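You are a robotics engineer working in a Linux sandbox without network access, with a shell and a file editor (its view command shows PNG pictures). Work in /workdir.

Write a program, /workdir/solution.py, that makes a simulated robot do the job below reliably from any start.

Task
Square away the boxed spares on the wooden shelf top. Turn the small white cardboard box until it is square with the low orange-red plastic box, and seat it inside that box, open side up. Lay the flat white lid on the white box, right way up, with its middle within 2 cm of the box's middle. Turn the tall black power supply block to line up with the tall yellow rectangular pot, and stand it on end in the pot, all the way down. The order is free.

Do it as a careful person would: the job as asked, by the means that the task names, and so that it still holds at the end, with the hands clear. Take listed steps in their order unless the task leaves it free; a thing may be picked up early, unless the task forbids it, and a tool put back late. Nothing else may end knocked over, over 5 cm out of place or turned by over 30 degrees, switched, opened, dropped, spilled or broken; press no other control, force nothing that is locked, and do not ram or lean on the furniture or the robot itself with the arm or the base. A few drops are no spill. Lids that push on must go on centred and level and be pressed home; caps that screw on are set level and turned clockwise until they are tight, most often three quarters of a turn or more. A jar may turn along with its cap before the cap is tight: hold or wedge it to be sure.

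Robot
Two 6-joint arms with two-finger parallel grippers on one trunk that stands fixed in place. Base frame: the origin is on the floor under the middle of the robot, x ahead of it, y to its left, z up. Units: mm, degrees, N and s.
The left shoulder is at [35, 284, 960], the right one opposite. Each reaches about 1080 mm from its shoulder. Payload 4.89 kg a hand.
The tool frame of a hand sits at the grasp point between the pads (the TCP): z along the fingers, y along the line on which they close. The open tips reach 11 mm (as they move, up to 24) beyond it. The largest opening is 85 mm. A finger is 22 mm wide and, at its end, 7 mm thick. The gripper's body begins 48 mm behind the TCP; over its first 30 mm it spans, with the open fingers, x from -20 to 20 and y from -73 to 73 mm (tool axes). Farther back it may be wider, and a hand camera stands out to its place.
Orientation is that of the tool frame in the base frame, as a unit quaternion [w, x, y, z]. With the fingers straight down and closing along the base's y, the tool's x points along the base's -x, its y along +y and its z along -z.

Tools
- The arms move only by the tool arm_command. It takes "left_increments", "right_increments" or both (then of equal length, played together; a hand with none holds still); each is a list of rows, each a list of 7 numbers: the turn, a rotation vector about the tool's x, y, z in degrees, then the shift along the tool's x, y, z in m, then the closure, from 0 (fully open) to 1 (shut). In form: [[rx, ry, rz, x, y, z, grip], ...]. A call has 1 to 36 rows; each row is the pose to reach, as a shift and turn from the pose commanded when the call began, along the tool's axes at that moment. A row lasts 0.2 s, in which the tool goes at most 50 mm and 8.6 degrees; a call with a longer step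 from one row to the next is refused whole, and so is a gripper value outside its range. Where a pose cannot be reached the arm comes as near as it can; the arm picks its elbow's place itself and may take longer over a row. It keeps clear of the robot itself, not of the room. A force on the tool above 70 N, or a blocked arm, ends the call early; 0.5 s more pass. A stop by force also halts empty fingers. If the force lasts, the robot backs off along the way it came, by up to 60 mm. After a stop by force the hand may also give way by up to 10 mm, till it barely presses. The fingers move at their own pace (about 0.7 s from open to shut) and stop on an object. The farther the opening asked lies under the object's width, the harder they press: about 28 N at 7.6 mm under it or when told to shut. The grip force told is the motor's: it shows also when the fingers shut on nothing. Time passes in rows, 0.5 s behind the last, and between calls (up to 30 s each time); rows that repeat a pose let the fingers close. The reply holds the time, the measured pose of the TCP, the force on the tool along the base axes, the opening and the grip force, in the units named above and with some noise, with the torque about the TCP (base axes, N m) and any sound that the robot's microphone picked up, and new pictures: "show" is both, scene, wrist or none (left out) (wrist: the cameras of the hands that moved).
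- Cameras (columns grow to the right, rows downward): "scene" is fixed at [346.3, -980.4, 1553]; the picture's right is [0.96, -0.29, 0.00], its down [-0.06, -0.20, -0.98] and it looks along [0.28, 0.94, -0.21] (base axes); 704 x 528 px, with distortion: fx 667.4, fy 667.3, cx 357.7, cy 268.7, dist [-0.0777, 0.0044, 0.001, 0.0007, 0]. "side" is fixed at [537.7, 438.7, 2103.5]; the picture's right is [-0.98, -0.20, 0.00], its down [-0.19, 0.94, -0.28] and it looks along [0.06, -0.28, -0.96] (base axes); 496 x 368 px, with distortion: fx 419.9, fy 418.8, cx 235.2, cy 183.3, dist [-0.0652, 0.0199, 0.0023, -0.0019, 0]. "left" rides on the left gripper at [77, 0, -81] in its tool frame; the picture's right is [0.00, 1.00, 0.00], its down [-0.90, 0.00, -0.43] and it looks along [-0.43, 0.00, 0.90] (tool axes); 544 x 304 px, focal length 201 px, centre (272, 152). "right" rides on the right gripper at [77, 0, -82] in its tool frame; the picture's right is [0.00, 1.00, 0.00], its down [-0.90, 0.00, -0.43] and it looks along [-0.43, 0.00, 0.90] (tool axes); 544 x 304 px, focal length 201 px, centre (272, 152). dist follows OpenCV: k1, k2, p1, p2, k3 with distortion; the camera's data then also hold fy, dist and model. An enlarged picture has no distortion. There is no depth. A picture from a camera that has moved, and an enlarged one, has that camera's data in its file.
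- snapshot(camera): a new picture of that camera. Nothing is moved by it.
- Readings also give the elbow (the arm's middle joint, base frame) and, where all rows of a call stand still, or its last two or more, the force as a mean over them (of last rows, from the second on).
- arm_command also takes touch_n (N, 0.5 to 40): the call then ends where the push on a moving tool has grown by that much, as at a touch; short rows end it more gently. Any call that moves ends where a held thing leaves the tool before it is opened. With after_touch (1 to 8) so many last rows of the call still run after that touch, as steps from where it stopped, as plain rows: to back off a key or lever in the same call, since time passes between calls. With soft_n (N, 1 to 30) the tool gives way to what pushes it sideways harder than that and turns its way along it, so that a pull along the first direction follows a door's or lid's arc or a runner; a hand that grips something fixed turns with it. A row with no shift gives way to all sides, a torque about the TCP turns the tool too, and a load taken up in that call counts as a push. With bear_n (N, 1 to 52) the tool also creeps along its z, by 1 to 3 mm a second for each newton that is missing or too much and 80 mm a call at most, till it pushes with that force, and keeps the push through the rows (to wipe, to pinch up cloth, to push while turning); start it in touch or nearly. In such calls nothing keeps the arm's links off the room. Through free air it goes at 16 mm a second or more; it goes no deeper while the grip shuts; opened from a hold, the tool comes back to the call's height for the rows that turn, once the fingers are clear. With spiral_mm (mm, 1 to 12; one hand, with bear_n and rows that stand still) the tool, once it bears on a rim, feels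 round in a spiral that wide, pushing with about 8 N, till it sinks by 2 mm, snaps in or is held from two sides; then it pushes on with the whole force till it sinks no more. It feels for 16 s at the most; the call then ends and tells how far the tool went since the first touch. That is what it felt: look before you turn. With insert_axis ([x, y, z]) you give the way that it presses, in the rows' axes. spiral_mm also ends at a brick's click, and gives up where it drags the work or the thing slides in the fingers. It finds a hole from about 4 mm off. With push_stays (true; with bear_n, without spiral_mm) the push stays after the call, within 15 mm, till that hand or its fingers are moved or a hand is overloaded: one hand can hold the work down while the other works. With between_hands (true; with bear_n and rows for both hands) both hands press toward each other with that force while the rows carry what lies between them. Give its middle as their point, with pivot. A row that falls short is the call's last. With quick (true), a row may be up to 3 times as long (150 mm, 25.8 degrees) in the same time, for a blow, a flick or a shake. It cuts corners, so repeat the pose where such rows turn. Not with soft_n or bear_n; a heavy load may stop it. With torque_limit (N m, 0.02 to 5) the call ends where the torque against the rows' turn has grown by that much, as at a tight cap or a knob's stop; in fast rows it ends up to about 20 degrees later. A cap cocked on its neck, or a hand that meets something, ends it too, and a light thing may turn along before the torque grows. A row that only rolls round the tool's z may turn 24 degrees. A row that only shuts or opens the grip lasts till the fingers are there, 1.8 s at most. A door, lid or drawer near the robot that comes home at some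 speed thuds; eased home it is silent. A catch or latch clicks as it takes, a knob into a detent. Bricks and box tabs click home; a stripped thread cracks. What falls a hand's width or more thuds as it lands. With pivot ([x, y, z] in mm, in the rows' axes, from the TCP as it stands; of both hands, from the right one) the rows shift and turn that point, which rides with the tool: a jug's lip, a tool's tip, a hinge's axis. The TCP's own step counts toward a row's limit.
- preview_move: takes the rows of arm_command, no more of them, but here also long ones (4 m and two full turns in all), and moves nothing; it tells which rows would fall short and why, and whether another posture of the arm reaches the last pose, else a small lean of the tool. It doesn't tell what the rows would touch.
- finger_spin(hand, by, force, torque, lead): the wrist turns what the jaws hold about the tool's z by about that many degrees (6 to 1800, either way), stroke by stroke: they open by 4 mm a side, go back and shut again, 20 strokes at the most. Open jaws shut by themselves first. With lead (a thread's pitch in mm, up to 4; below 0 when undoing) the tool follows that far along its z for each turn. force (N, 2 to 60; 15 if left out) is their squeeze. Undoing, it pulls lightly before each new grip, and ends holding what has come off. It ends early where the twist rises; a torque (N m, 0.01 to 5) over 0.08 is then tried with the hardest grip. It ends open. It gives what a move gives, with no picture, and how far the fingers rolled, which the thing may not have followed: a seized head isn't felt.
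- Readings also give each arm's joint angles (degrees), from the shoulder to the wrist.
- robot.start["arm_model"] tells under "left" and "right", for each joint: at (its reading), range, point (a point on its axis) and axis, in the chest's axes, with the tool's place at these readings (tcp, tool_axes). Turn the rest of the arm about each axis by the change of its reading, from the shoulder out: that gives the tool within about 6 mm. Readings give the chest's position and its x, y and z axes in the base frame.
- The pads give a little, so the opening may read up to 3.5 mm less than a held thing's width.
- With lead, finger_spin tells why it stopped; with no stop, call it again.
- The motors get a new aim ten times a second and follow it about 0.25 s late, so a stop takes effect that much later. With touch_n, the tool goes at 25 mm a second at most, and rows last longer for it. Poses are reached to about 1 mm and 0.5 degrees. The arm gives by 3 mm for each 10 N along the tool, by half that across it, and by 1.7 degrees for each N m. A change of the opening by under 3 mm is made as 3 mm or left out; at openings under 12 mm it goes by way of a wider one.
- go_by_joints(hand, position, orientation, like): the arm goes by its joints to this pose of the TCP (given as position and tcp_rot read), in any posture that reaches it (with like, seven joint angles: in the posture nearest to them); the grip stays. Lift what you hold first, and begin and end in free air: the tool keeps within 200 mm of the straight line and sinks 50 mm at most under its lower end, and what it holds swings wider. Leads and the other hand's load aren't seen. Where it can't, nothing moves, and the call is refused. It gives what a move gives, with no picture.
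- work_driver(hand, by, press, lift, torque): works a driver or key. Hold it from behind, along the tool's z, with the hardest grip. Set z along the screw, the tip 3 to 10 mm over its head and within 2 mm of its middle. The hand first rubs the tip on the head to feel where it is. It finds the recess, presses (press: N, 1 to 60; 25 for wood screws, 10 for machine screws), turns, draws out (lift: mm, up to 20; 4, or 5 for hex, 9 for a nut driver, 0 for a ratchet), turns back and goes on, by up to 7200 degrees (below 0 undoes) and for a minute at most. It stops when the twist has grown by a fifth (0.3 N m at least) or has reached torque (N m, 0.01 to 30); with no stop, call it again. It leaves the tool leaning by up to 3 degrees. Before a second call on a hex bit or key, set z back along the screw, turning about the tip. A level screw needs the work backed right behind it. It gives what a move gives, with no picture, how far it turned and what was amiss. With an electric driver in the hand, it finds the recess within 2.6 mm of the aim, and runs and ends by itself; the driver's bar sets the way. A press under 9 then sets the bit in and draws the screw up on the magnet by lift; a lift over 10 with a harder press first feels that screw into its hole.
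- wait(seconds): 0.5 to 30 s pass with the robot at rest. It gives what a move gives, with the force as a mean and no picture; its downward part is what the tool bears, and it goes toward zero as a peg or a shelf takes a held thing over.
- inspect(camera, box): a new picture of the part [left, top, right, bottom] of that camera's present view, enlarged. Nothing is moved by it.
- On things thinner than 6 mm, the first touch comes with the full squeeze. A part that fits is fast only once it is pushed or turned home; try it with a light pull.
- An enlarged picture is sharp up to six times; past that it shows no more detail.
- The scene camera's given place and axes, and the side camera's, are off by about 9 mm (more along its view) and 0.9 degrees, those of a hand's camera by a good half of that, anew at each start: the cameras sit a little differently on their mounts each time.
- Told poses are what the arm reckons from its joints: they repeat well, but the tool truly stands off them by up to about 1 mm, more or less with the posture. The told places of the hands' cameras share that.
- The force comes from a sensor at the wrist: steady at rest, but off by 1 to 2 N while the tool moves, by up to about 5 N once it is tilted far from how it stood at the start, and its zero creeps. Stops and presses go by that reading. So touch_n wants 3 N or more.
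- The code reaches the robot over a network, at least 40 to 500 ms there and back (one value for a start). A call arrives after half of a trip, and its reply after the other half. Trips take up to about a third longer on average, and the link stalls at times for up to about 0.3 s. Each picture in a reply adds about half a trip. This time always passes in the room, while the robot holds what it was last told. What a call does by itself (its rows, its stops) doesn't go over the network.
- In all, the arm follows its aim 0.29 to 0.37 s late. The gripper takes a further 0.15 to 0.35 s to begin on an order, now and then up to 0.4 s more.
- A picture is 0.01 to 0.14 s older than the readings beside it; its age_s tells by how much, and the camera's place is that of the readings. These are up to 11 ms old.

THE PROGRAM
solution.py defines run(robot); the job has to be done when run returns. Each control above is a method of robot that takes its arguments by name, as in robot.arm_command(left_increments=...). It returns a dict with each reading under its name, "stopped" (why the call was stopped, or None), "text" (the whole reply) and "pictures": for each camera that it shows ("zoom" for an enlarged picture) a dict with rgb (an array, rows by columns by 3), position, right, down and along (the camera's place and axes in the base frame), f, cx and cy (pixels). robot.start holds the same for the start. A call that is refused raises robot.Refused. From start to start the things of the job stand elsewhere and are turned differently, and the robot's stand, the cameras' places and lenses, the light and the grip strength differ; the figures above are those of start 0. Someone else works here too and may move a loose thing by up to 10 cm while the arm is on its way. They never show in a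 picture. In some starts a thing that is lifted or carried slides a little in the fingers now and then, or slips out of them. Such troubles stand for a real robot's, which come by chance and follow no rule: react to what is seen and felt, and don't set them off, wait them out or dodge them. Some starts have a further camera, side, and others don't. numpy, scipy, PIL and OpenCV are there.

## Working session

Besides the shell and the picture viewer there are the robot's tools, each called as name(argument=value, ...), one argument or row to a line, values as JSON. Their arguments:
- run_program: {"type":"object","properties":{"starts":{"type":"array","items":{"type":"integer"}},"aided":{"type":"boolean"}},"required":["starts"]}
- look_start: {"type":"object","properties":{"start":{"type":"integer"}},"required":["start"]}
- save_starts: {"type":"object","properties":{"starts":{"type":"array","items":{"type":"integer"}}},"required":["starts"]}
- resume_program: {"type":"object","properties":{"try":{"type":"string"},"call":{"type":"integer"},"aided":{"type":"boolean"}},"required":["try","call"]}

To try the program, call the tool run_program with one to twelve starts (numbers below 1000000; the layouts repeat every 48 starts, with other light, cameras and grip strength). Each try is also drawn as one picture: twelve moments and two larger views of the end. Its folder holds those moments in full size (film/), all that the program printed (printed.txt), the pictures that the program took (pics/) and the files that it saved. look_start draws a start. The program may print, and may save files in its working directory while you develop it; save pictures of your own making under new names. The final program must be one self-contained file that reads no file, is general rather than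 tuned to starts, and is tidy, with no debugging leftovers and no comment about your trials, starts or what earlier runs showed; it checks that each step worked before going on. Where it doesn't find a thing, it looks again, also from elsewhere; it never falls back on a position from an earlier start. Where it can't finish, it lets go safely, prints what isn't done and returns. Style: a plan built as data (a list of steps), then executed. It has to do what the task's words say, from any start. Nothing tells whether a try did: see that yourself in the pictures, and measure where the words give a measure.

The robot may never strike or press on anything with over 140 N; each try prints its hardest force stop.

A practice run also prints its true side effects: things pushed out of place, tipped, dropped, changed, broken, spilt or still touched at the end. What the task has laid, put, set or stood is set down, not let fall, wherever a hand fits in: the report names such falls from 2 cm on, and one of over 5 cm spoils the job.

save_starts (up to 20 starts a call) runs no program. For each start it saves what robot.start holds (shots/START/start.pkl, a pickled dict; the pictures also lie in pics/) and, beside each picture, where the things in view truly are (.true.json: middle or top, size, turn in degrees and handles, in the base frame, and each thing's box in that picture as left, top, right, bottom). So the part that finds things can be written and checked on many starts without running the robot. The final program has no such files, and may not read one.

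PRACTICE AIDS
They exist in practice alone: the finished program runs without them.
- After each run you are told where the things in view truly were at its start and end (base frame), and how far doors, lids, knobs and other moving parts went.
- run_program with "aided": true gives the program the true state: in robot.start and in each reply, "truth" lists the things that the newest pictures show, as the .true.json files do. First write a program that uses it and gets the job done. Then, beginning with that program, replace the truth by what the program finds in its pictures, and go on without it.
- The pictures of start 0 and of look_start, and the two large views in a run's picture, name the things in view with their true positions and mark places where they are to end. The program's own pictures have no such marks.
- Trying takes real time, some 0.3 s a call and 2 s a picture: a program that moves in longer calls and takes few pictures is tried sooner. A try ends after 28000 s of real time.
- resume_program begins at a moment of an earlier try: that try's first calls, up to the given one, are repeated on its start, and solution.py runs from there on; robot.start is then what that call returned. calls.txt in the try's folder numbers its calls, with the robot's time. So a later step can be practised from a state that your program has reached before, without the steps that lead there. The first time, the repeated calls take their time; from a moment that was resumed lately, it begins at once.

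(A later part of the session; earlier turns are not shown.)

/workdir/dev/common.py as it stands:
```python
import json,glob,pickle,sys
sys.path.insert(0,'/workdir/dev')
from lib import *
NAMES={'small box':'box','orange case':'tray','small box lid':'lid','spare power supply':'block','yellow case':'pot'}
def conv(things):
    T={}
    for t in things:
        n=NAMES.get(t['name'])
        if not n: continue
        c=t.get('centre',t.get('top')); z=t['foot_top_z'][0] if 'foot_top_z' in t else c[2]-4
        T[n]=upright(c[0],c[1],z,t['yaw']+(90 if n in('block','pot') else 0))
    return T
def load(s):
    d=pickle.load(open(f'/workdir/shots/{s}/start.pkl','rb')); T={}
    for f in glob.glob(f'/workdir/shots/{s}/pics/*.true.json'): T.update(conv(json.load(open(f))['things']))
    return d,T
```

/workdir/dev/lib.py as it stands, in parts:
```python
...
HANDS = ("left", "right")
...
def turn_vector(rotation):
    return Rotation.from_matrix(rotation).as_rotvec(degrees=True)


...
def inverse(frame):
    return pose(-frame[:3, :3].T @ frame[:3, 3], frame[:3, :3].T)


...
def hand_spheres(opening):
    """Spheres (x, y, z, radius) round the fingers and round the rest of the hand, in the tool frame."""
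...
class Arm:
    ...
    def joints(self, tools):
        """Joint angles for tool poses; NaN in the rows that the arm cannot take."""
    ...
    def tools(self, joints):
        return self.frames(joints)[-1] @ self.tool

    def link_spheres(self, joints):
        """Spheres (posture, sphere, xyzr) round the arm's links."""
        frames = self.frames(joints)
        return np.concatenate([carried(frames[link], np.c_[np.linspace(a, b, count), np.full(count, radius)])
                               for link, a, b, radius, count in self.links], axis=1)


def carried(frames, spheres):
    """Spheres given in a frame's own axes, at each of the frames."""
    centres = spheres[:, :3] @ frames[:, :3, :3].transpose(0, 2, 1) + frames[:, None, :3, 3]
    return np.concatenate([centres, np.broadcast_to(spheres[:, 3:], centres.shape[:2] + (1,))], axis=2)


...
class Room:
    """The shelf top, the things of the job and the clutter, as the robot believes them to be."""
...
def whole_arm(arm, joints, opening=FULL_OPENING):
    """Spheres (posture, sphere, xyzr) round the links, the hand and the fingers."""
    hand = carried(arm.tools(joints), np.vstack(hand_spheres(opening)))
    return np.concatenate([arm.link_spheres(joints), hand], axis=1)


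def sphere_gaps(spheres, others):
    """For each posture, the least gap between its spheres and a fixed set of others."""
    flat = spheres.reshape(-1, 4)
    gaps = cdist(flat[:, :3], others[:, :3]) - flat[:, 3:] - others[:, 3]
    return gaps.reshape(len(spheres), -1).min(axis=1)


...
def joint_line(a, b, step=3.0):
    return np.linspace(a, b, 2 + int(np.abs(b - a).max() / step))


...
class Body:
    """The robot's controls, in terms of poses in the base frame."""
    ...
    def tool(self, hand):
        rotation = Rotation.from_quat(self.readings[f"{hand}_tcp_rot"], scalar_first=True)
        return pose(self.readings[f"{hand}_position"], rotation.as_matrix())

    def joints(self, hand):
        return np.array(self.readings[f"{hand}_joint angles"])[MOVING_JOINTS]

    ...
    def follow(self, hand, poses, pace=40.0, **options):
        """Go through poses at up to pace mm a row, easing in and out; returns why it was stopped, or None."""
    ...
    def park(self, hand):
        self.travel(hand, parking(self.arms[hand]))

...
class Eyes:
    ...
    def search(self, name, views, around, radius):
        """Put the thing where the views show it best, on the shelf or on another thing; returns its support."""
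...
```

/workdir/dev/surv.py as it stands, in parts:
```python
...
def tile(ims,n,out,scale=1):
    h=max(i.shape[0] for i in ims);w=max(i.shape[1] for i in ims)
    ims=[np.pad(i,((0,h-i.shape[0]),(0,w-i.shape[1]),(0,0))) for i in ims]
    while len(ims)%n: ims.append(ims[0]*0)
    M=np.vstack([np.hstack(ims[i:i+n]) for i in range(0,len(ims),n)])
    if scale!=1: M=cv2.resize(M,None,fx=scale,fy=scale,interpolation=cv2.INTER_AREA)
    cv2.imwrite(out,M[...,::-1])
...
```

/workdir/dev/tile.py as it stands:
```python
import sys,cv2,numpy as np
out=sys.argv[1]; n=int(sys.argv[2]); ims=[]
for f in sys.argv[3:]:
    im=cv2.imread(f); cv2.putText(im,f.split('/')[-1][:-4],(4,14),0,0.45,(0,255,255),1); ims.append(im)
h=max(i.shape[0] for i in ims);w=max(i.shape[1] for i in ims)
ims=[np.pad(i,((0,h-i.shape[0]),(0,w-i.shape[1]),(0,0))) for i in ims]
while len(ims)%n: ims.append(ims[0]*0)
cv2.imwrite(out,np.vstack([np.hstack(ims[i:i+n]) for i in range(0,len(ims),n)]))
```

```bash
cd /workdir && cat runs/009_start2/log.txt; du -sh runs/009_start2
```

```text
#16 search tray 0.90 (-6.3 0.5 0.1 y0.1 t0.0/0)
#16 search pot 0.90 (-1.8 0.5 -0.5 y0.0 t0.0/0)
#16 search box 0.91 (-7.3 1.0 0.4 y0.5 t0.0/0)
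#16 search lid 0.92 (-9.4 -0.2 0.1 y0.2 t0.0/0)
#16 align_camera True s tray s0.76/73 d1.0(-2.9 0.5 1.0 y-0.1 t0.0/0) pot s0.43/118 d1.1(-2.3 1.3 0.3 y0.0 t0.0/0) box s0.78/77 d1.0(-4.1 1.0 1.3 y0.4 t0.0/0) lid s0.77/34 d1.1(-5.4 -0.6 0.9 y-0.2 t0.0/0)
#16 align_camera True d tray s0.82/45 d1.0(-2.9 0.0 0.5 y-0.2 t0.0/0) pot s0.66/55 d1.1(-2.4 1.7 -0.3 y0.1 t0.0/0) box s0.81/43 d1.0(-4.1 1.0 0.7 y0.4 t0.0/0) lid s0.80/40 d1.1(-5.3 -0.6 0.4 y-0.2 t0.0/0)
#16 search block 0.73 (3.8 -0.6 0.2 y2.2 t0.0/0)
#47 search tray 0.92 (-0.2 1.0 1.3 y-0.3 t0.0/0)
#47 search pot 0.93 (-0.9 1.1 -1.2 y0.4 t0.0/0)
#47 search block 0.79 (-0.4 1.0 1.5 y0.5 t0.0/0)
#47 search box 0.91 (-1.8 1.4 1.4 y0.1 t0.0/0)
#47 search lid 0.97 (-3.1 1.1 0.8 y0.3 t0.0/0)
#47 adopt lllrrrllrrllrrllrrrrrllrrsd tray s0.91/1149 d0.6(-1.3 0.9 1.3 y-0.2 t0.0/0) pot s0.91/1733 d0.6(-1.0 1.4 -1.1 y0.3 t0.1/0) box s0.91/1302 d0.6(-1.2 1.7 1.4 y-0.2 t0.0/0) lid s0.98/748 d0.7(-1.5 1.0 0.9 y0.1 t0.0/0) block s0.76/1790 d0.7(-0.4 1.3 1.5 y0.1 t0.0/0)
#47 survey top 1100.1 t=91.2
#51 confirm True lrsd pot s0.84/286 d0.8(-1.2 1.5 -1.0 y-0.3 t0.1/0) block s0.75/290 d0.9(-0.2 1.6 1.5 y0.2 t0.1/0)
#51 is_done False block true [-108.8  -70.4   -4. ] y-85 t0 seen [-107.5  -71.2   -2.1] t0.0
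MOVE block pot r t65 b26 z164 l0 h154 e23 c8.6
#56 confirm True rsd block s0.80/296 d0.8(-0.2 1.8 1.4 y0.2 t0.1/0)
#61 confirm True lrsd block s0.83/235 d0.8(-0.1 1.8 1.3 y0.2 t0.1/0)
#70 follow_held True llrsd block s0.80/215 d0.9(-0.5 1.0 0.4 y0.4 t0.3/0) pot s0.89/272 d0.7(-1.1 1.5 -0.9 y-0.3 t0.0/0) -> (-0.5 1.0 0.4 y0.4 t0.3/0) slid 0.7 0.1
#71 carry TROUBLE the right hand did not get there: it fell short
#72 replan r t65 b25 z164 l0 h22 e23 c8.6
#76 follow_held True lrsd block s0.64/251 d0.9(-0.7 0.9 -4.9 y0.6 t0.2/0) -> (-0.6 0.9 0.3 y0.6 t0.2/0) slid 0.6 0.2
#81 follow_held True lrsd block s0.81/221 d0.9(-0.0 1.2 0.3 y0.3 t0.3/0) -> (-0.0 1.2 0.3 y0.3 t0.3/0) slid 0.5 0.1
     #82 stop stopped in row 10 (right hand): the force on the tool changed by as much as
#82 lower [-0.2 -0.6  0.3]
#89 confirm True lrsd pot s0.89/276 d0.7(-1.1 1.4 -0.8 y-0.3 t0.0/0) block s0.80/293 d0.7(-0.4 1.2 0.6 y0.4 t0.0/0)
#89 is_done False block true [-108.8  -70.4   -4. ] y-85 t0 seen [-107.9  -71.3   -3.1] t0.0
MOVE block pot r t60 b28 z166 l0 h154 e19 c8.3
#96 confirm True lrsd block s0.81/353 d0.7(-1.6 0.2 0.6 y-2.0 t0.1/0)
#101 confirm True lrsd block s0.83/272 d0.7(-1.7 0.2 0.6 y-2.1 t0.1/0)
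#110 follow_held True llrsd block s0.85/246 d0.8(-0.9 1.5 0.6 y-0.1 t0.4/0) pot s0.94/302 d0.7(-1.1 1.4 -0.8 y-0.3 t0.0/0) -> (-0.9 1.5 0.6 y-0.1 t0.4/0) slid 13.8 0.6
#110 replan r t59 b26 z180 l0 h154 e19 c8.3
#116 follow_held True lrssd block s0.82/316 d0.8(-1.1 1.3 0.3 y-0.1 t0.4/0) pot s0.95/366 d0.7(-1.2 1.2 -0.9 y-0.4 t0.0/0) -> (-1.1 1.3 0.3 y-0.1 t0.4/0) slid 0.4 0.5
#123 follow_held True llrssd block s0.80/361 d0.7(-0.6 1.5 0.6 y0.2 t0.6/1) pot s0.97/376 d0.6(-1.1 1.2 -0.9 y-0.5 t0.0/0) -> (-0.6 1.5 0.6 y0.2 t0.6/1) slid 0.4 0.2
#130 follow_held True llrssd block s0.84/402 d0.6(-1.3 0.7 0.4 y-0.4 t0.5/1) pot s0.96/341 d0.6(-1.1 1.2 -0.9 y-0.5 t0.0/0) -> (-1.3 0.7 0.4 y-0.4 t0.5/1) slid 0.6 0.1
#136 follow_held True lrssd block s0.83/361 d0.7(-1.1 1.1 0.4 y-0.1 t0.6/1) pot s0.93/310 d0.6(-1.1 1.5 -1.0 y-0.5 t0.0/0) -> (-1.1 1.1 0.4 y-0.1 t0.6/1) slid 0.2 0.0
     #138 stop stopped in row 7 (right hand): the force on the tool changed by as much as 
#138 lower [-0.5 -0.2  0.9]
#145 confirm True lrsd pot s0.93/335 d0.6(-1.4 1.2 -0.9 y-0.5 t0.0/0) block s0.72/152 d0.7(-1.0 0.6 -0.3 y0.4 t0.1/0)
#145 is_done True block true [-0.6  1.3  0. ] y-1 t0 seen [-0.5  0.5  0.1] t0.0
#148 confirm False lsd tray s0.87/198 d0.7(-1.4 0.8 1.2 y-0.2 t0.0/0) box s0.57/13 d20.2(-2.2 0.5 1.4 y-0.2 t0.0/0)
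#151 confirm True lsd tray s0.83/196 d0.7(-1.4 0.8 1.2 y-0.2 t0.0/0)
#152 confirm False s box s0.57/13 d20.2(-2.5 0.0 1.4 y-0.1 t0.0/0)
#158 confirm True lrsd box s0.91/353 d0.7(-1.6 1.2 1.4 y-0.1 t0.0/0)
#158 is_done False box true [200.9 103.1  -4. ] y83 t0 seen [200.7 104.2  -4.3] t0.0
MOVE box tray l t45 b0 z78 l0 h79 e31 c2.1
#165 confirm True lrsd box s0.91/356 d0.6(-1.3 1.8 1.4 y-0.1 t0.1/0)
#170 confirm True lrsd box s0.88/262 d0.6(-1.3 1.6 1.4 y-0.0 t0.0/0)
#180 follow_held True lrssdd box s0.83/278 d0.7(-1.0 0.4 1.4 y0.2 t0.2/0) tray s0.85/339 d0.6(-1.2 1.2 1.2 y-0.3 t0.0/0) -> (-1.0 0.4 1.4 y0.2 t0.2/0) slid 0.9 0.4
#187 follow_held True lrrssd box s0.89/274 d0.7(-1.0 1.2 1.2 y0.6 t0.6/0) tray s0.84/275 d0.6(-0.9 0.8 1.0 y-0.4 t0.0/0) -> (-1.0 1.2 1.2 y0.6 t0.6/0) slid 1.3 0.4
#194 follow_held True lrrssd box s0.88/281 d0.7(-0.0 1.0 1.3 y0.9 t0.3/0) tray s0.82/275 d0.6(-0.8 1.1 0.9 y-0.4 t0.1/0) -> (-0.0 1.0 1.3 y0.9 t0.3/0) slid 0.2 0.2
#201 follow_held True lrrssd box s0.91/274 d0.7(-0.1 1.9 1.2 y0.5 t0.4/1) tray s0.82/276 d0.6(-0.6 1.4 0.9 y-0.4 t0.1/0) -> (-0.1 1.9 1.2 y0.5 t0.4/1) slid 0.8 0.1
#208 follow_held True lrrssd box s0.89/244 d0.7(-0.4 1.5 1.1 y1.0 t0.3/0) tray s0.79/246 d0.6(-0.5 1.6 0.8 y-0.4 t0.1/0) -> (-0.4 1.5 1.1 y1.0 t0.3/0) slid 0.9 0.1
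#215 follow_held True lrrssd box s0.88/278 d0.7(0.1 1.6 0.9 y0.6 t0.2/1) tray s0.76/212 d0.8(-0.4 1.5 0.8 y-0.4 t0.1/0) -> (0.1 1.6 0.9 y0.6 t0.2/1) slid 0.4 0.4
#222 follow_held True lrrssd box s0.91/296 d0.7(0.1 2.7 0.7 y-0.2 t0.2/0) tray s0.75/224 d0.6(-0.2 1.8 0.8 y-0.4 t0.1/0) -> (0.1 2.7 0.7 y-0.2 t0.2/0) slid 0.6 0.0
#229 follow_held True lrrssd box s0.90/292 d0.7(-0.2 2.2 0.7 y0.3 t0.4/1) tray s0.77/230 d0.6(-0.3 1.9 0.8 y-0.4 t0.1/0) -> (-0.2 2.2 0.7 y0.3 t0.4/1) slid 0.1 0.0
     #230 stop stopped in row 24 (left hand): the force on the tool changed by as much as 
#230 lower [ 0.8 -0.5  0.6]
#237 confirm True lrsd tray s0.78/240 d0.6(-0.4 1.6 0.9 y-0.3 t0.1/0) box s0.94/172 d0.6(0.0 1.8 1.3 y-0.4 t0.1/0)
#237 is_done True box true [-0.8 -0.5  0. ] y0 t0 seen [-0.5 -0.8 -0. ] t0.0
#242 confirm True lrsdd box s0.94/173 d0.7(-0.1 1.6 1.3 y-0.4 t0.1/0) lid s0.95/251 d0.9(-0.5 1.3 1.0 y0.0 t0.0/0)
#242 is_done False lid true [326.9 209.  -81. ] y-43 t0 seen [-325.2 -211.3  -81.1] t0.1
MOVE lid box l t20 b4 z25 l0 h36 e27 c3.2
#249 confirm True lrsd lid s0.93/219 d0.7(-0.9 0.7 1.0 y0.1 t0.0/0)
#254 confirm True lrsd lid s0.90/187 d0.7(-1.1 0.5 1.1 y0.1 t0.0/0)
#263 follow_held True lrrsd lid s0.83/144 d1.0(-1.6 -0.1 0.9 y0.0 t0.2/0) box s0.93/139 d0.7(-0.4 1.2 1.3 y-0.4 t0.1/0) -> (-1.6 -0.1 0.9 y0.0 t0.2/0) slid 1.8 0.1
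#268 follow_held True lrsd lid s0.90/168 d0.6(-0.3 0.7 0.7 y-0.4 t0.4/0) box s0.93/152 d0.6(-0.5 1.0 1.4 y-0.4 t0.1/0) -> (-0.3 0.7 0.7 y-0.4 t0.4/0) slid 1.9 0.1
#273 follow_held True lrsd lid s0.83/167 d0.6(-0.4 1.2 1.2 y0.1 t0.4/0) box s0.92/129 d0.6(-0.5 1.0 1.4 y-0.4 t0.1/0) -> (-0.4 1.2 1.2 y0.1 t0.4/0) slid 0.6 0.1
#278 follow_held True lrsd lid s0.81/168 d0.6(-0.8 0.3 0.6 y0.5 t0.2/0) box s0.89/94 d0.8(-0.4 1.1 1.4 y-0.5 t0.1/0) -> (-0.8 0.3 0.6 y0.5 t0.2/0) slid 0.8 0.1
#283 follow_held True lrsd lid s0.86/165 d0.6(-0.7 0.2 0.5 y0.1 t0.2/0) box s0.87/93 d0.7(-0.5 1.0 1.5 y-0.5 t0.1/0) -> (-0.7 0.2 0.5 y0.1 t0.2/0) slid 0.4 0.1
#288 follow_held True lrsd lid s0.88/160 d0.7(-0.7 0.7 1.3 y-0.3 t0.7/1) box s0.87/89 d0.7(-0.5 1.1 1.5 y-0.4 t0.1/0) -> (-0.7 0.7 1.3 y-0.3 t0.7/1) slid 0.2 0.0
#293 follow_held True lrsd lid s0.84/160 d0.7(-0.4 0.6 1.4 y-0.3 t0.2/0) box s0.87/90 d0.7(-0.5 1.1 1.5 y-0.4 t0.1/0) -> (-0.4 0.6 1.4 y-0.3 t0.2/0) slid 0.3 0.1
     #294 stop stopped in row 12 (left hand): the force on the tool changed by as much as 
#294 lower [ 0.3 -0.4  2.5]
#301 confirm True lrsd box s0.76/31 d0.8(-1.2 0.7 1.5 y-0.6 t0.1/0) lid s0.90/225 d0.7(-1.3 0.6 1.8 y-0.3 t0.4/0)
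#301 is_done True lid true [0. 0. 0.] y0 t0 seen [ 0.2 -0.   0.3] t0.4
#305 confirm True lrsd pot s0.92/348 d0.7(-1.1 0.8 -0.8 y-0.2 t0.0/0) block s0.66/137 d0.8(-0.5 0.2 -0.3 y0.7 t0.0/0)
#305 is_done True block true [-0.6  1.3  0. ] y-1 t0 seen [-0.3  0.5  0. ] t0.0
#309 confirm True lrsd tray s0.84/246 d0.7(-0.9 0.9 0.9 y-0.3 t0.1/0) box s0.76/31 d0.8(-1.3 0.8 1.5 y-0.6 t0.1/0)
#309 is_done True box true [-0.3 -1.4  0. ] y0 t0 seen [-0.6 -1.2  0.2] t0.0
#313 confirm True lrsd box s0.76/31 d0.8(-1.2 0.8 1.5 y-0.6 t0.1/0) lid s0.91/208 d0.7(-1.1 0.9 1.4 y-0.3 t0.5/0)
#313 is_done True lid true [0. 0. 0.] y0 t0 seen [-0.1  0.  -0.1] t0.4
cpu 22 pics 221
219M	runs/009_start2
```

```bash
cd /workdir && sed -n 1,30p runs/009_start3/log.txt | cut -c1-220; tail -30 runs/009_start3/log.txt | cut -c1-200; python - <<'E'
import pickle,sys
sys.path.insert(0,'dev')
from lib import *
L=pickle.load(open('runs/009_start2/rec.pkl','rb'))
n,k,o=L[71]; print(np.round(k['right_increments'],3)); print(o['text'][-900:]); print(L[65][2]['right_joint angles'],L[65][2]['right_position'])
E
```

```text
#16 search tray 0.84 (2.3 -1.4 0.9 y-0.1 t0.0/0)
#16 search pot 0.34 (10.2 6.8 1.3 y-84.7 t0.0/0)
#16 search box 0.94 (0.7 0.1 1.1 y-0.5 t0.0/0)
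#16 search lid 0.95 (-1.5 2.1 1.8 y0.2 t0.0/0)
#16 align_camera True s tray s0.55/88 d1.0(1.7 -0.4 1.2 y0.1 t0.0/0) box s0.73/81 d1.0(1.2 -0.4 1.5 y-0.5 t0.0/0) lid s0.76/32 d1.1(-0.5 -1.4 2.1 y0.1 t0.0/0)
#16 align_camera True d tray s0.88/72 d1.0(1.4 0.0 0.9 y-0.0 t0.0/0) box s0.80/74 d0.9(1.0 -0.5 1.2 y-0.4 t0.0/0) lid s0.86/62 d1.1(-0.1 -1.6 1.8 y0.2 t0.0/0)
#16 search block 0.82 (1.0 -1.8 0.9 y-0.2 t0.0/0)
#47 search tray 0.93 (1.2 -0.5 1.6 y-0.4 t0.0/0)
#47 search pot 0.90 (0.3 -1.5 -1.0 y0.3 t0.0/0)
#47 search block 0.75 (1.0 -1.8 0.5 y-0.1 t0.0/0)
#47 search box 0.90 (2.2 -0.5 1.4 y-0.6 t0.0/0)
#47 search lid 0.98 (0.5 -0.3 1.8 y-0.0 t0.0/0)
#47 adopt lllrrrllrrllrrlllrrrllrrrsd tray s0.93/1241 d0.4(1.2 -0.5 1.4 y-0.4 t0.0/0) pot s0.91/1737 d0.5(0.6 -1.2 -1.3 y0.2 t0.1/0) box s0.87/1517 d0.4(1.5 -0.8 1.2 y-0.6 t0.0/0) lid s0.99/798 d0.6(0.6 -1.3 1.6 y0.0 t0.
#47 survey top 1099.8 t=78.8
#51 confirm True lrsd pot s0.86/223 d0.8(0.5 -1.6 -1.3 y0.1 t0.1/0) block s0.66/291 d0.7(1.4 -1.5 0.2 y-0.2 t0.0/0)
#51 is_done False block true [-136.5   41.7   -4. ] y-69 t0 seen [-135.9   41.5   -2.7] t0.1
MOVE block pot r t85 b20 z164 l0 h154 e34 c5.8
#58 confirm False lrsd block s0.50/351 d0.7(1.3 -1.4 0.1 y-0.0 t0.0/0)
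#58 approach TROUBLE the power supply is not seen where it was
#66 confirm False lrsd pot s0.81/361 d0.7(0.4 -1.6 -1.3 y0.2 t0.1/0) block s0.55/338 d0.7(1.2 -1.5 0.1 y0.1 t0.0/0)
#70 confirm True lrsd pot s0.83/370 d0.7(0.6 -1.4 -1.2 y0.1 t0.1/0)
#74 confirm False lrsd block s0.55/357 d0.7(1.3 -1.4 0.2 y0.1 t0.0/0)
#80 confirm False lrsd block s0.57/452 d0.7(1.3 -1.3 0.2 y0.1 t0.0/0)
#84 search block 0.71 (1.3 -1.1 0.2 y0.0 t0.0/0)
#88 confirm False lrsd block s0.56/454 d0.7(1.3 -1.3 0.2 y0.1 t0.0/0)
#94 search block 0.66 (1.2 -1.0 0.4 y-0.0 t0.1/0)
#98 confirm False lrsd block s0.58/468 d0.7(1.1 -1.2 0.4 y0.1 t0.1/0)
#104 search block 0.72 (1.1 -1.1 0.4 y0.1 t0.1/0)
#108 confirm True lrsd block s0.65/443 d0.7(1.1 -1.4 0.4 y0.2 t0.1/0)
#108 is_done False block true [-136.5   41.7   -4. ] y-69 t0 seen [-136.3   41.6   -2.7] t0.2
#788 confirm False lrsd block s0.59/466 d0.7(0.7 -0.8 0.5 y0.1 t0.0/0)
#794 search block 0.74 (0.8 -0.6 0.5 y0.2 t0.1/0)
#798 confirm True lrsd block s0.67/443 d0.7(0.8 -0.9 0.4 y0.3 t0.1/0)
#798 is_done False block true [-136.5   41.7   -4. ] y-69 t0 seen [-135.9   41.5   -3. ] t0.1
MOVE block pot r t85 b20 z164 l0 h154 e34 c5.7
#805 confirm False lrsd block s0.53/352 d0.7(0.7 -1.1 0.4 y0.2 t0.1/0)
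#805 approach TROUBLE the power supply is not seen where it was
#812 confirm False lsd tray s0.80/151 d0.8(0.2 -1.4 0.9 y-0.4 t0.1/0) box s0.55/12 d2.8(0.4 -1.0 1.4 y-1.3 t0.1/0)
#815 confirm True lsd tray s0.80/151 d0.8(0.2 -1.3 0.9 y-0.4 t0.1/0)
#815 confirm False  box s0.00/0 d28.3(0.3 -1.0 1.3 y-0.6 t0.1/0)
#817 confirm False  box s0.00/0 d28.3(0.3 -1.0 1.3 y-0.6 t0.1/0)
#821 search box 0.21 (-8.0 1.1 -3.7 y-22.5 t0.0/0)
#824 confirm False lrd box s0.13/74 d2.4(-5.6 0.9 -3.7 y-15.1 t0.0/0)
#830 search box 0.18 (-234.3 -207.6 -3.7 y-39.4 t0.0/0)
#832 confirm False rs box s0.21/158 d3.6(-234.4 -209.3 -3.7 y-39.4 t0.0/0)
#838 search box 0.15 (300.0 -131.9 -3.7 y-59.2 t0.0/0)
#841 confirm False rsd box s0.14/183 d1.9(298.7 -130.9 -3.7 y-61.1 t0.0/0)
#847 search box 0.42 (347.6 -108.5 -13.3 y72.9 t2.6/0)
#851 confirm False lrsd box s0.44/311 d1.2(342.7 -114.9 -8.8 y74.9 t4.7/0)
#857 search box 0.35 (320.5 -126.4 -3.7 y72.3 t0.0/0)
#861 confirm False lrsd box s0.31/242 d1.2(323.4 -123.9 -3.7 y75.6 t0.0/0)
#867 search box 0.39 (319.5 -126.1 -3.8 y72.4 t0.0/0)
#871 confirm False lrsd box s0.21/327 d1.1(316.4 -122.4 -3.9 y72.1 t0.0/0)
#877 search box 0.32 (318.4 -125.3 -3.8 y72.4 t0.0/0)
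#880 confirm False rsd box s0.28/184 d1.4(323.8 -123.6 -3.8 y76.1 t0.0/0)
#886 search box 0.42 (325.3 -131.4 -14.9 y73.3 t8.3/0)
#890 confirm False lrsd box s0.38/288 d1.2(327.4 -131.8 -20.5 y72.3 t12.8/0)
#890 locate TROUBLE cannot find the white box
#890 is_done TROUBLE cannot find the white box
cpu 69 pics 665
[[-1.0390e+00  4.2000e-02 -3.7800e-01 -2.0000e-03 -2.0000e-03 -4.0000e-03
   5.1800e-01]
 [-3.1160e+00  1.2500e-01 -1.1340e+00 -7.0000e-03 -5.0000e-03 -1.1000e-02
   5.1800e-01]
 [-6.1420e+00  1.4200e-01 -2.4930e+00 -1.4000e-02 -9.0000e-03 -2.0000e-02
   5.1800e-01]
 [-9.1510e+00  1.3900e-01 -3.8930e+00 -2.1000e-02 -1.3000e-02 -2.9000e-02
   5.1800e-01]
 [-1.2159e+01  1.3600e-01 -5.2930e+00 -2.7000e-02 -1.7000e-02 -3.9000e-02
   5.1800e-01]
 [-1.5168e+01  1.3300e-01 -6.6930e+00 -3.4000e-02 -2.1000e-02 -4.8000e-02
   5.1800e-01]
 [-1.8177e+01  1.3000e-01 -8.0930e+00 -4.0000e-02 -2.5000e-02 -5.7000e-02
   5.1800e-01]
 [-2.1185e+01  1.2700e-01 -9.4940e+00 -4.7000e-02 -2.9000e-02 -6.6000e-02
   5.1800e-01]
 [-2.4194e+01  1.2400e-01 -1.0894e+01 -5.4000e-02 -3.2000e-02 -7.5000e-02
   5.1800e-01]
 [-2.7202e+01  1.2000e-01 -1.2295e+01 -6.1000e-02 -3.6000e-02 -8.4000e-02
   5.1800e-01]
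 [-3.0211e+01  1.1700e-01 -1.3696e+01 -6.7000e-02 -4.0000e-02 -9.2000e-02
   5.1800e-01]
 [-3.3219e+01  1.1400e-01 -1.5097e+01 -7.4000e-02 -4.4000e-02 -1.0100e-01
   5.1800e-01]
 [-3.6227e+01  1.1000e-01 -1.6499e+01 -8.1000e-02 -4.8000e-02 -1.1000e-01
   5.1800e-01]
 [-3.9236e+01  1.0300e-01 -1.7899e+01 -8.8000e-02 -4.1000e-02 -1.1200e-01
   5.1800e-01]
 [-4.1242e+01  9.6000e-02 -1.8831e+01 -9.3000e-02 -3.1000e-02 -1.1000e-01
   5.1800e-01]
 [-4.2245e+01  9.3000e-02 -1.9297e+01 -9.6000e-02 -2.5000e-02 -1.0900e-01
   5.1800e-01]]
eft_position: [707.1, 183.3, 1411.5]
left_tcp_rot: [0.041, -0.206, 0.836, -0.507]
left_force: [1.7, -0.1, -0.1]
left_moment: [0.0, 0.08, -0.24]
left_gripper_width: 85.1
left_grasp_force: 0.1
left_joint angles: [-9.8, 13.3, 0.0, 57.6, 86.4, 29.9, 26.8]
left_elbow: [158.0, 430.0, 1374.0]
right_position: [743.5, -154.3, 1309.5]
right_tcp_rot: [0.472, 0.41, 0.736, -0.26]
right_force: [0.0, -0.9, -3.7]
right_moment: [0.31, 0.21, -0.02]
right_gripper_width: 50.0
right_grasp_force: 36.6
right_joint angles: [27.9, 32.8, 0.0, 45.6, 87.0, 154.9, 80.8]
right_elbow: [260.1, -306.2, 1317.0]
right hand out of reach, approached as far as the arm can: row 4 (row 4: the arm would meet the robot's body; short by 9.0 mm and 2.0 degrees)
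right joints allow a turn about the tool's z of: [90.0, 0.0]
chest position: [0.0, 0.2, 959.9]
chest axes: [[1.0, 0.0, -0.0002], [0.0, 1.0, 0.0001], [0.0002, -0.0001, 1.0]]
[26.9, 39.9, 0.0, 33.6, 68.3, 155.1, 95.5] [758.2, -162.5, 1286.4]
```

```bash
cd /workdir/dev && cat > t.py <<'E'
from surv import *
L=pickle.load(open('../runs/009_start2/rec.pkl','rb')); st=L[0][2]; A={h:Arm(st,h) for h in HANDS}
arm=A['right']
for q in ([26.9, 39.9,33.6, 68.3, 155.1, 95.5],[27.9, 32.8, 45.6, 87.0, 154.9, 80.8]):
    q=np.array([q]); links=arm.link_spheres(q)[0]; hand=carried(arm.tools(q),np.vstack(hand_spheres(50)))[0]
    G=cdist(hand[:,:3],links[:,:3])-hand[:,3:]-links[:,3]
    print(G.min(0).round(), G.argmin(0))
    o=whole_arm(A['left'],np.array([[-9.8, 13.3, 57.6, 86.4, 29.9, 26.8]]))[0]
    w=whole_arm(arm,q); print(sphere_gaps(w,o))
print(len(np.vstack(hand_spheres(50))))
E
python t.py; python tile.py t.png 3 ../runs/009_start2/pics/07[2-5]*.png; ls ../runs/009_start2/pics/07[2-5]*.png
```

```text
[716. 533. 377. 698. 634. 571. 510. 451. 396. 345. 357. 310. 263. 217.
 171. 128.  87.  52.  22.  24.  15.  33.  33.  -2. -18.  -1. -61.] [18 18 18 18 18 18 18 18 18 18 18 18 18 13 13 13 13 14 35 35 36 36 36 36
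 36 36 36]
[81.6831194]
[713. 541. 394. 694. 632. 573. 516. 463. 414. 371. 383. 335. 287. 240.
 193. 148. 103.  61.  22.  24.  15.  33.  33.  -2. -18.  -1. -61.] [38 18 36 18 18 18 18 18 18 18 18 18 18 18 18 13 13 14 35 35 36 36 36 36
 36 36 36]
[101.41962423]
40
../runs/009_start2/pics/072_zoom.png
../runs/009_start2/pics/075_zoom.png
```

View /workdir/dev/t.png

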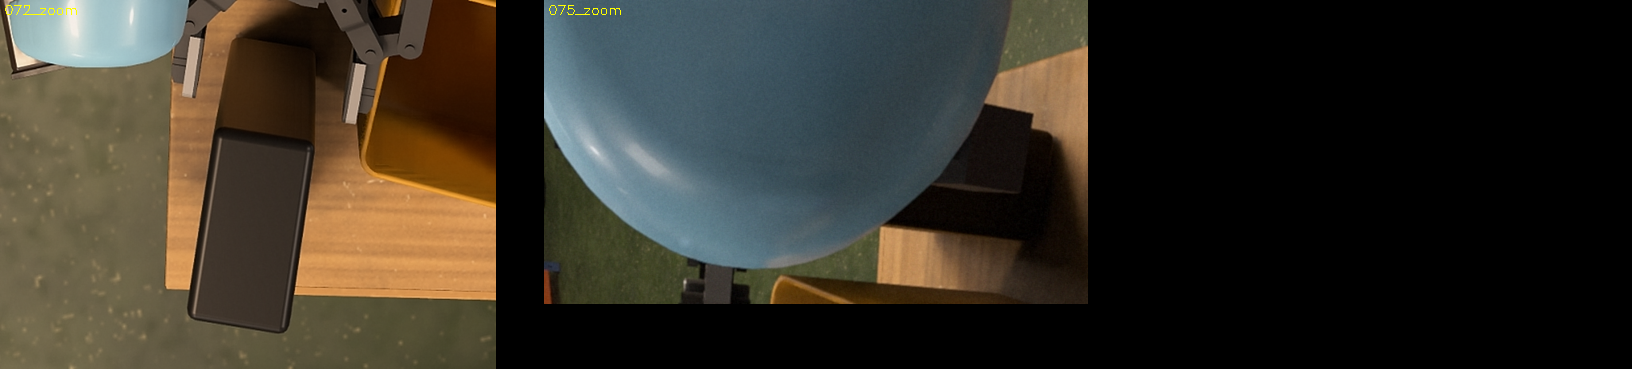

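```bash
cd /workdir/dev && cat > t.py <<'E'
from surv import *
L=pickle.load(open('../runs/009_start2/rec.pkl','rb')); st=L[0][2]; A={h:Arm(st,h) for h in HANDS}
arm=A['right']
for q in ([26.9, 39.9,33.6, 68.3, 155.1, 95.5],[27.9, 32.8, 45.6, 87.0, 154.9, 80.8],[27.9, 32.8, 45.6, 87.0, 154.9, 60.8],[27.9, 32.8, 45.6, 87.0, 154.9, 170]):
    q=np.array([q]); links=arm.link_spheres(q)[0]; hand=carried(arm.tools(q),np.vstack(hand_spheres(50)))[0]
    G=cdist(hand[:,:3],links[:,:3])-hand[:,3:]-links[:,3]
    print(G[37:,14:22].round(), G[:12,14:22].min(0).round(), G[12:32,14:22].min(0).round())
for n,k,o in L:
    if n=='arm_command' and o["right joints allow a turn about the tool's z of"]!=[180,-180] and 'right_increments' in k: print(o['right_joint angles'],o["right joints allow a turn about the tool's z of"])
E
python t.py
```

```text
[[214. 167. 121.  76.  36.  38.  71. 120.]
 [229. 190. 155. 126. 107. 109. 111. 134.]
 [229. 187. 148. 115.  90.  92.  94. 120.]] [207. 168. 132. 104.  88.  90. 135. 188.] [171. 128.  87.  52.  28.  30.  63. 113.]
[[236. 187. 139.  92.  46.  48.  78. 126.]
 [241. 198. 159. 123.  95.  97.  99. 123.]
 [242. 197. 154. 115.  81.  83.  85. 113.]] [233. 190. 150. 114.  87.  89. 135. 188.] [193. 148. 103.  61.  24.  26.  63. 112.]
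[[249. 201. 153. 106.  59.  61.  88. 133.]
 [212. 170. 131.  98.  74.  76.  80. 108.]
 [223. 178. 136.  97.  65.  67.  71. 102.]] [233. 190. 150. 114.  87.  89. 135. 189.] [194. 148. 103.  61.  24.  26.  63. 113.]
[[190. 143.  97.  54.  16.  18.  48.  99.]
 [313. 266. 218. 172. 127. 129. 140. 167.]
 [292. 245. 197. 151. 106. 108. 117. 146.]] [258. 215. 172. 133.  99. 101. 147. 196.] [233. 187. 139.  92.  47.  49.  82. 125.]Traceback (most recent call last):
  File "/workdir/dev/t.py", line 9, in <module>
    if n=='arm_command' and o["right joints allow a turn about the tool's z of"]!=[180,-180] and 'right_increments' in k: print(o['right_joint angles'],o["right joints allow a turn about the tool's z of"])
                            ~^^^^^^^^^^^^^^^^^^^^^^^^^^^^^^^^^^^^^^^^^^^^^^^^^^^
KeyError: "right joints allow a turn about the tool's z of"
```

```bash
cd /workdir && cat > solution.py <<'E'
import sys,pickle; sys.path.insert(0,'/workdir/dev')
from lib import *
def run(robot):
    room=Room(); body=Body(robot,room); out=[]
    for h in HANDS: body.park(h)
    h='right'; arm=body.arms[h]; q0=body.joints(h)
    def goto(q): 
        st=body.follow(h,arm.tools(joint_line(body.joints(h),q)[1:]))
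    goto(np.array([-10,-5,45,60,90,0.]))
    for i,pitch in enumerate((20,60,100,140,180)):
      for roll in list(range(-165,166,15))[::1 if i%2==0 else -1]:
        q=np.array([-10,-5,45,pitch,90,roll]); goto(q)
        for sgn in (1,-1):
            Q=np.tile(q,(17,1)).astype(float); Q[:,4]=90+sgn*np.linspace(32,80,17)
            rows=[[*turn_vector(s[:3,:3]).tolist(),*(s[:3,3]/1000).tolist(),0] for s in inverse(body.tool(h))@arm.tools(Q)]
            t=robot.preview_move(right_increments=rows)['text']
            out.append((pitch,roll,sgn,body.joints(h),t))
    pickle.dump(out,open('pv.pkl','wb'))
E
```

```text
(no output)
```

run_program(
  starts=[2],
  aided=true,
)

```text
start 2: the program ran to its end; ended at 311 s after 348 calls; force stops 0; side effects: none; picture: runs/010_start2/film.png
truly, at the start (base frame, mm): small box middle [689.0, 263.0, 1142.0], turned -39.0 degrees; orange case top [670.0, 38.0, 1104.0], turned 58.0 degrees; small box lid middle [666.0, 425.0, 1105.0], turned 15.0 degrees; spare power supply middle [769.0, -188.0, 1197.0], turned -156.0 degrees; yellow case top [849.0, -86.0, 1104.0], turned -71.0 degrees; plastic box middle [670.0, 38.0, 1127.0], turned 58.0 degrees
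truly, at the end (base frame, mm): small box middle [689.0, 263.0, 1142.0], turned -39.0 degrees; orange case top [670.0, 38.0, 1104.0], turned 58.0 degrees; small box lid middle [666.0, 425.0, 1105.0], turned 15.0 degrees; spare power supply middle [769.0, -188.0, 1197.0], turned -156.0 degrees; yellow case top [849.0, -86.0, 1104.0], turned -71.0 degrees
```

```bash
cd /workdir && python - <<'E'
import pickle,re,numpy as np
O=pickle.load(open('runs/010_start2/pv.pkl','rb'))
print([o[4] for o in O if 'short' in o[4]][:2])
for sgn in (1,-1):
  for p in (20,60,100,140,180):
    row=[]
    for o in sorted(O,key=lambda o:o[1]):
        if o[0]==p and o[2]==sgn:
            m=re.search(r'rows? (\d+)',o[4]) if 'short' in o[4] else None
            bad=abs(o[3][3]-p)>2 or abs(o[3][5]-o[1])>2
            row.append(('%3d'%(29+3*int(m.group(1))) if m else '  .')+('!' if bad else 'b' if 'body' in o[4] else ' '))
    print(sgn,'%3d'%p,''.join(row))
print('     ',''.join('%4d'%r for r in range(-165,166,15)))
E
```

```text
["right hand would fall short: row 15, 16, 17 (row 15: the arm would meet the robot's body; short by 13.0 mm and 3.0 degrees; no clear posture reaches the last pose from here; it does with the tool turned by [14.0, -4.0, 2.0] degrees about the base axes)", "right hand would fall short: row 9, 10, 11, 12, 13, 14, 15, 16, 17 (row 9: the arm would meet the robot's body; short by 10.0 mm and 2.0 degrees; no clear posture reaches the last pose from here; it does with the tool turned by [13.0, -4.0, 6.0] degrees about the base axes)"]
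1  20   .  74b 56b 50b 50b 53b 59b 68b  .   .   .   .   .  71b 56b 50b 50b 53b 59b 68b  .   .   . 
1  60   .  65b 62b 62b 65b 68b 74b 80b  .   .   .   .   .  65b 62b 62b 65b 68b 74b  .   .   .   . 
1 100   .  62b 59b 59b 59b 65b 71b 77b  .   .   .   .   .  62b 59b 59b 62b 65b 71b 77b  .   .   . 
1 140   .  62b 56b 59b 59b 62b 68b 77b  .   .   .   .   .  62b 56b 59b 59b 62b 68b 77b  .   .   . 
1 180   .   .  59b 59b 59b 62b 71b 77b  .   .   .   .   .  80b 59b 59b 59b 62b 68b 80b  .   .   . 
-1  20   .   .   .   .   .   .   .   .   .   .   .   .   .   .   .   .   .   .   .   .   .   .   . 
-1  60   .   .   .   .   .   .   .   .   .   .   .   .   .   .   .   .   .   .   .   .   .   .   . 
-1 100   .   .   .   .   .   .   .   .   .   .   .   .   .   .   .   .   .   .   .   .   .   .   . 
-1 140   .   .   .   .   .   .   .   .   .   .   .   .   .   .   .   .   .   .   .   .   .   .   . 
-1 180   .   .   .   .   .   .   .   .   .   .   .   .   .   .   .   .   .   .   .   .   .   .   . 
      -165-150-135-120-105 -90 -75 -60 -45 -30 -15   0  15  30  45  60  75  90 105 120 135 150 165
```

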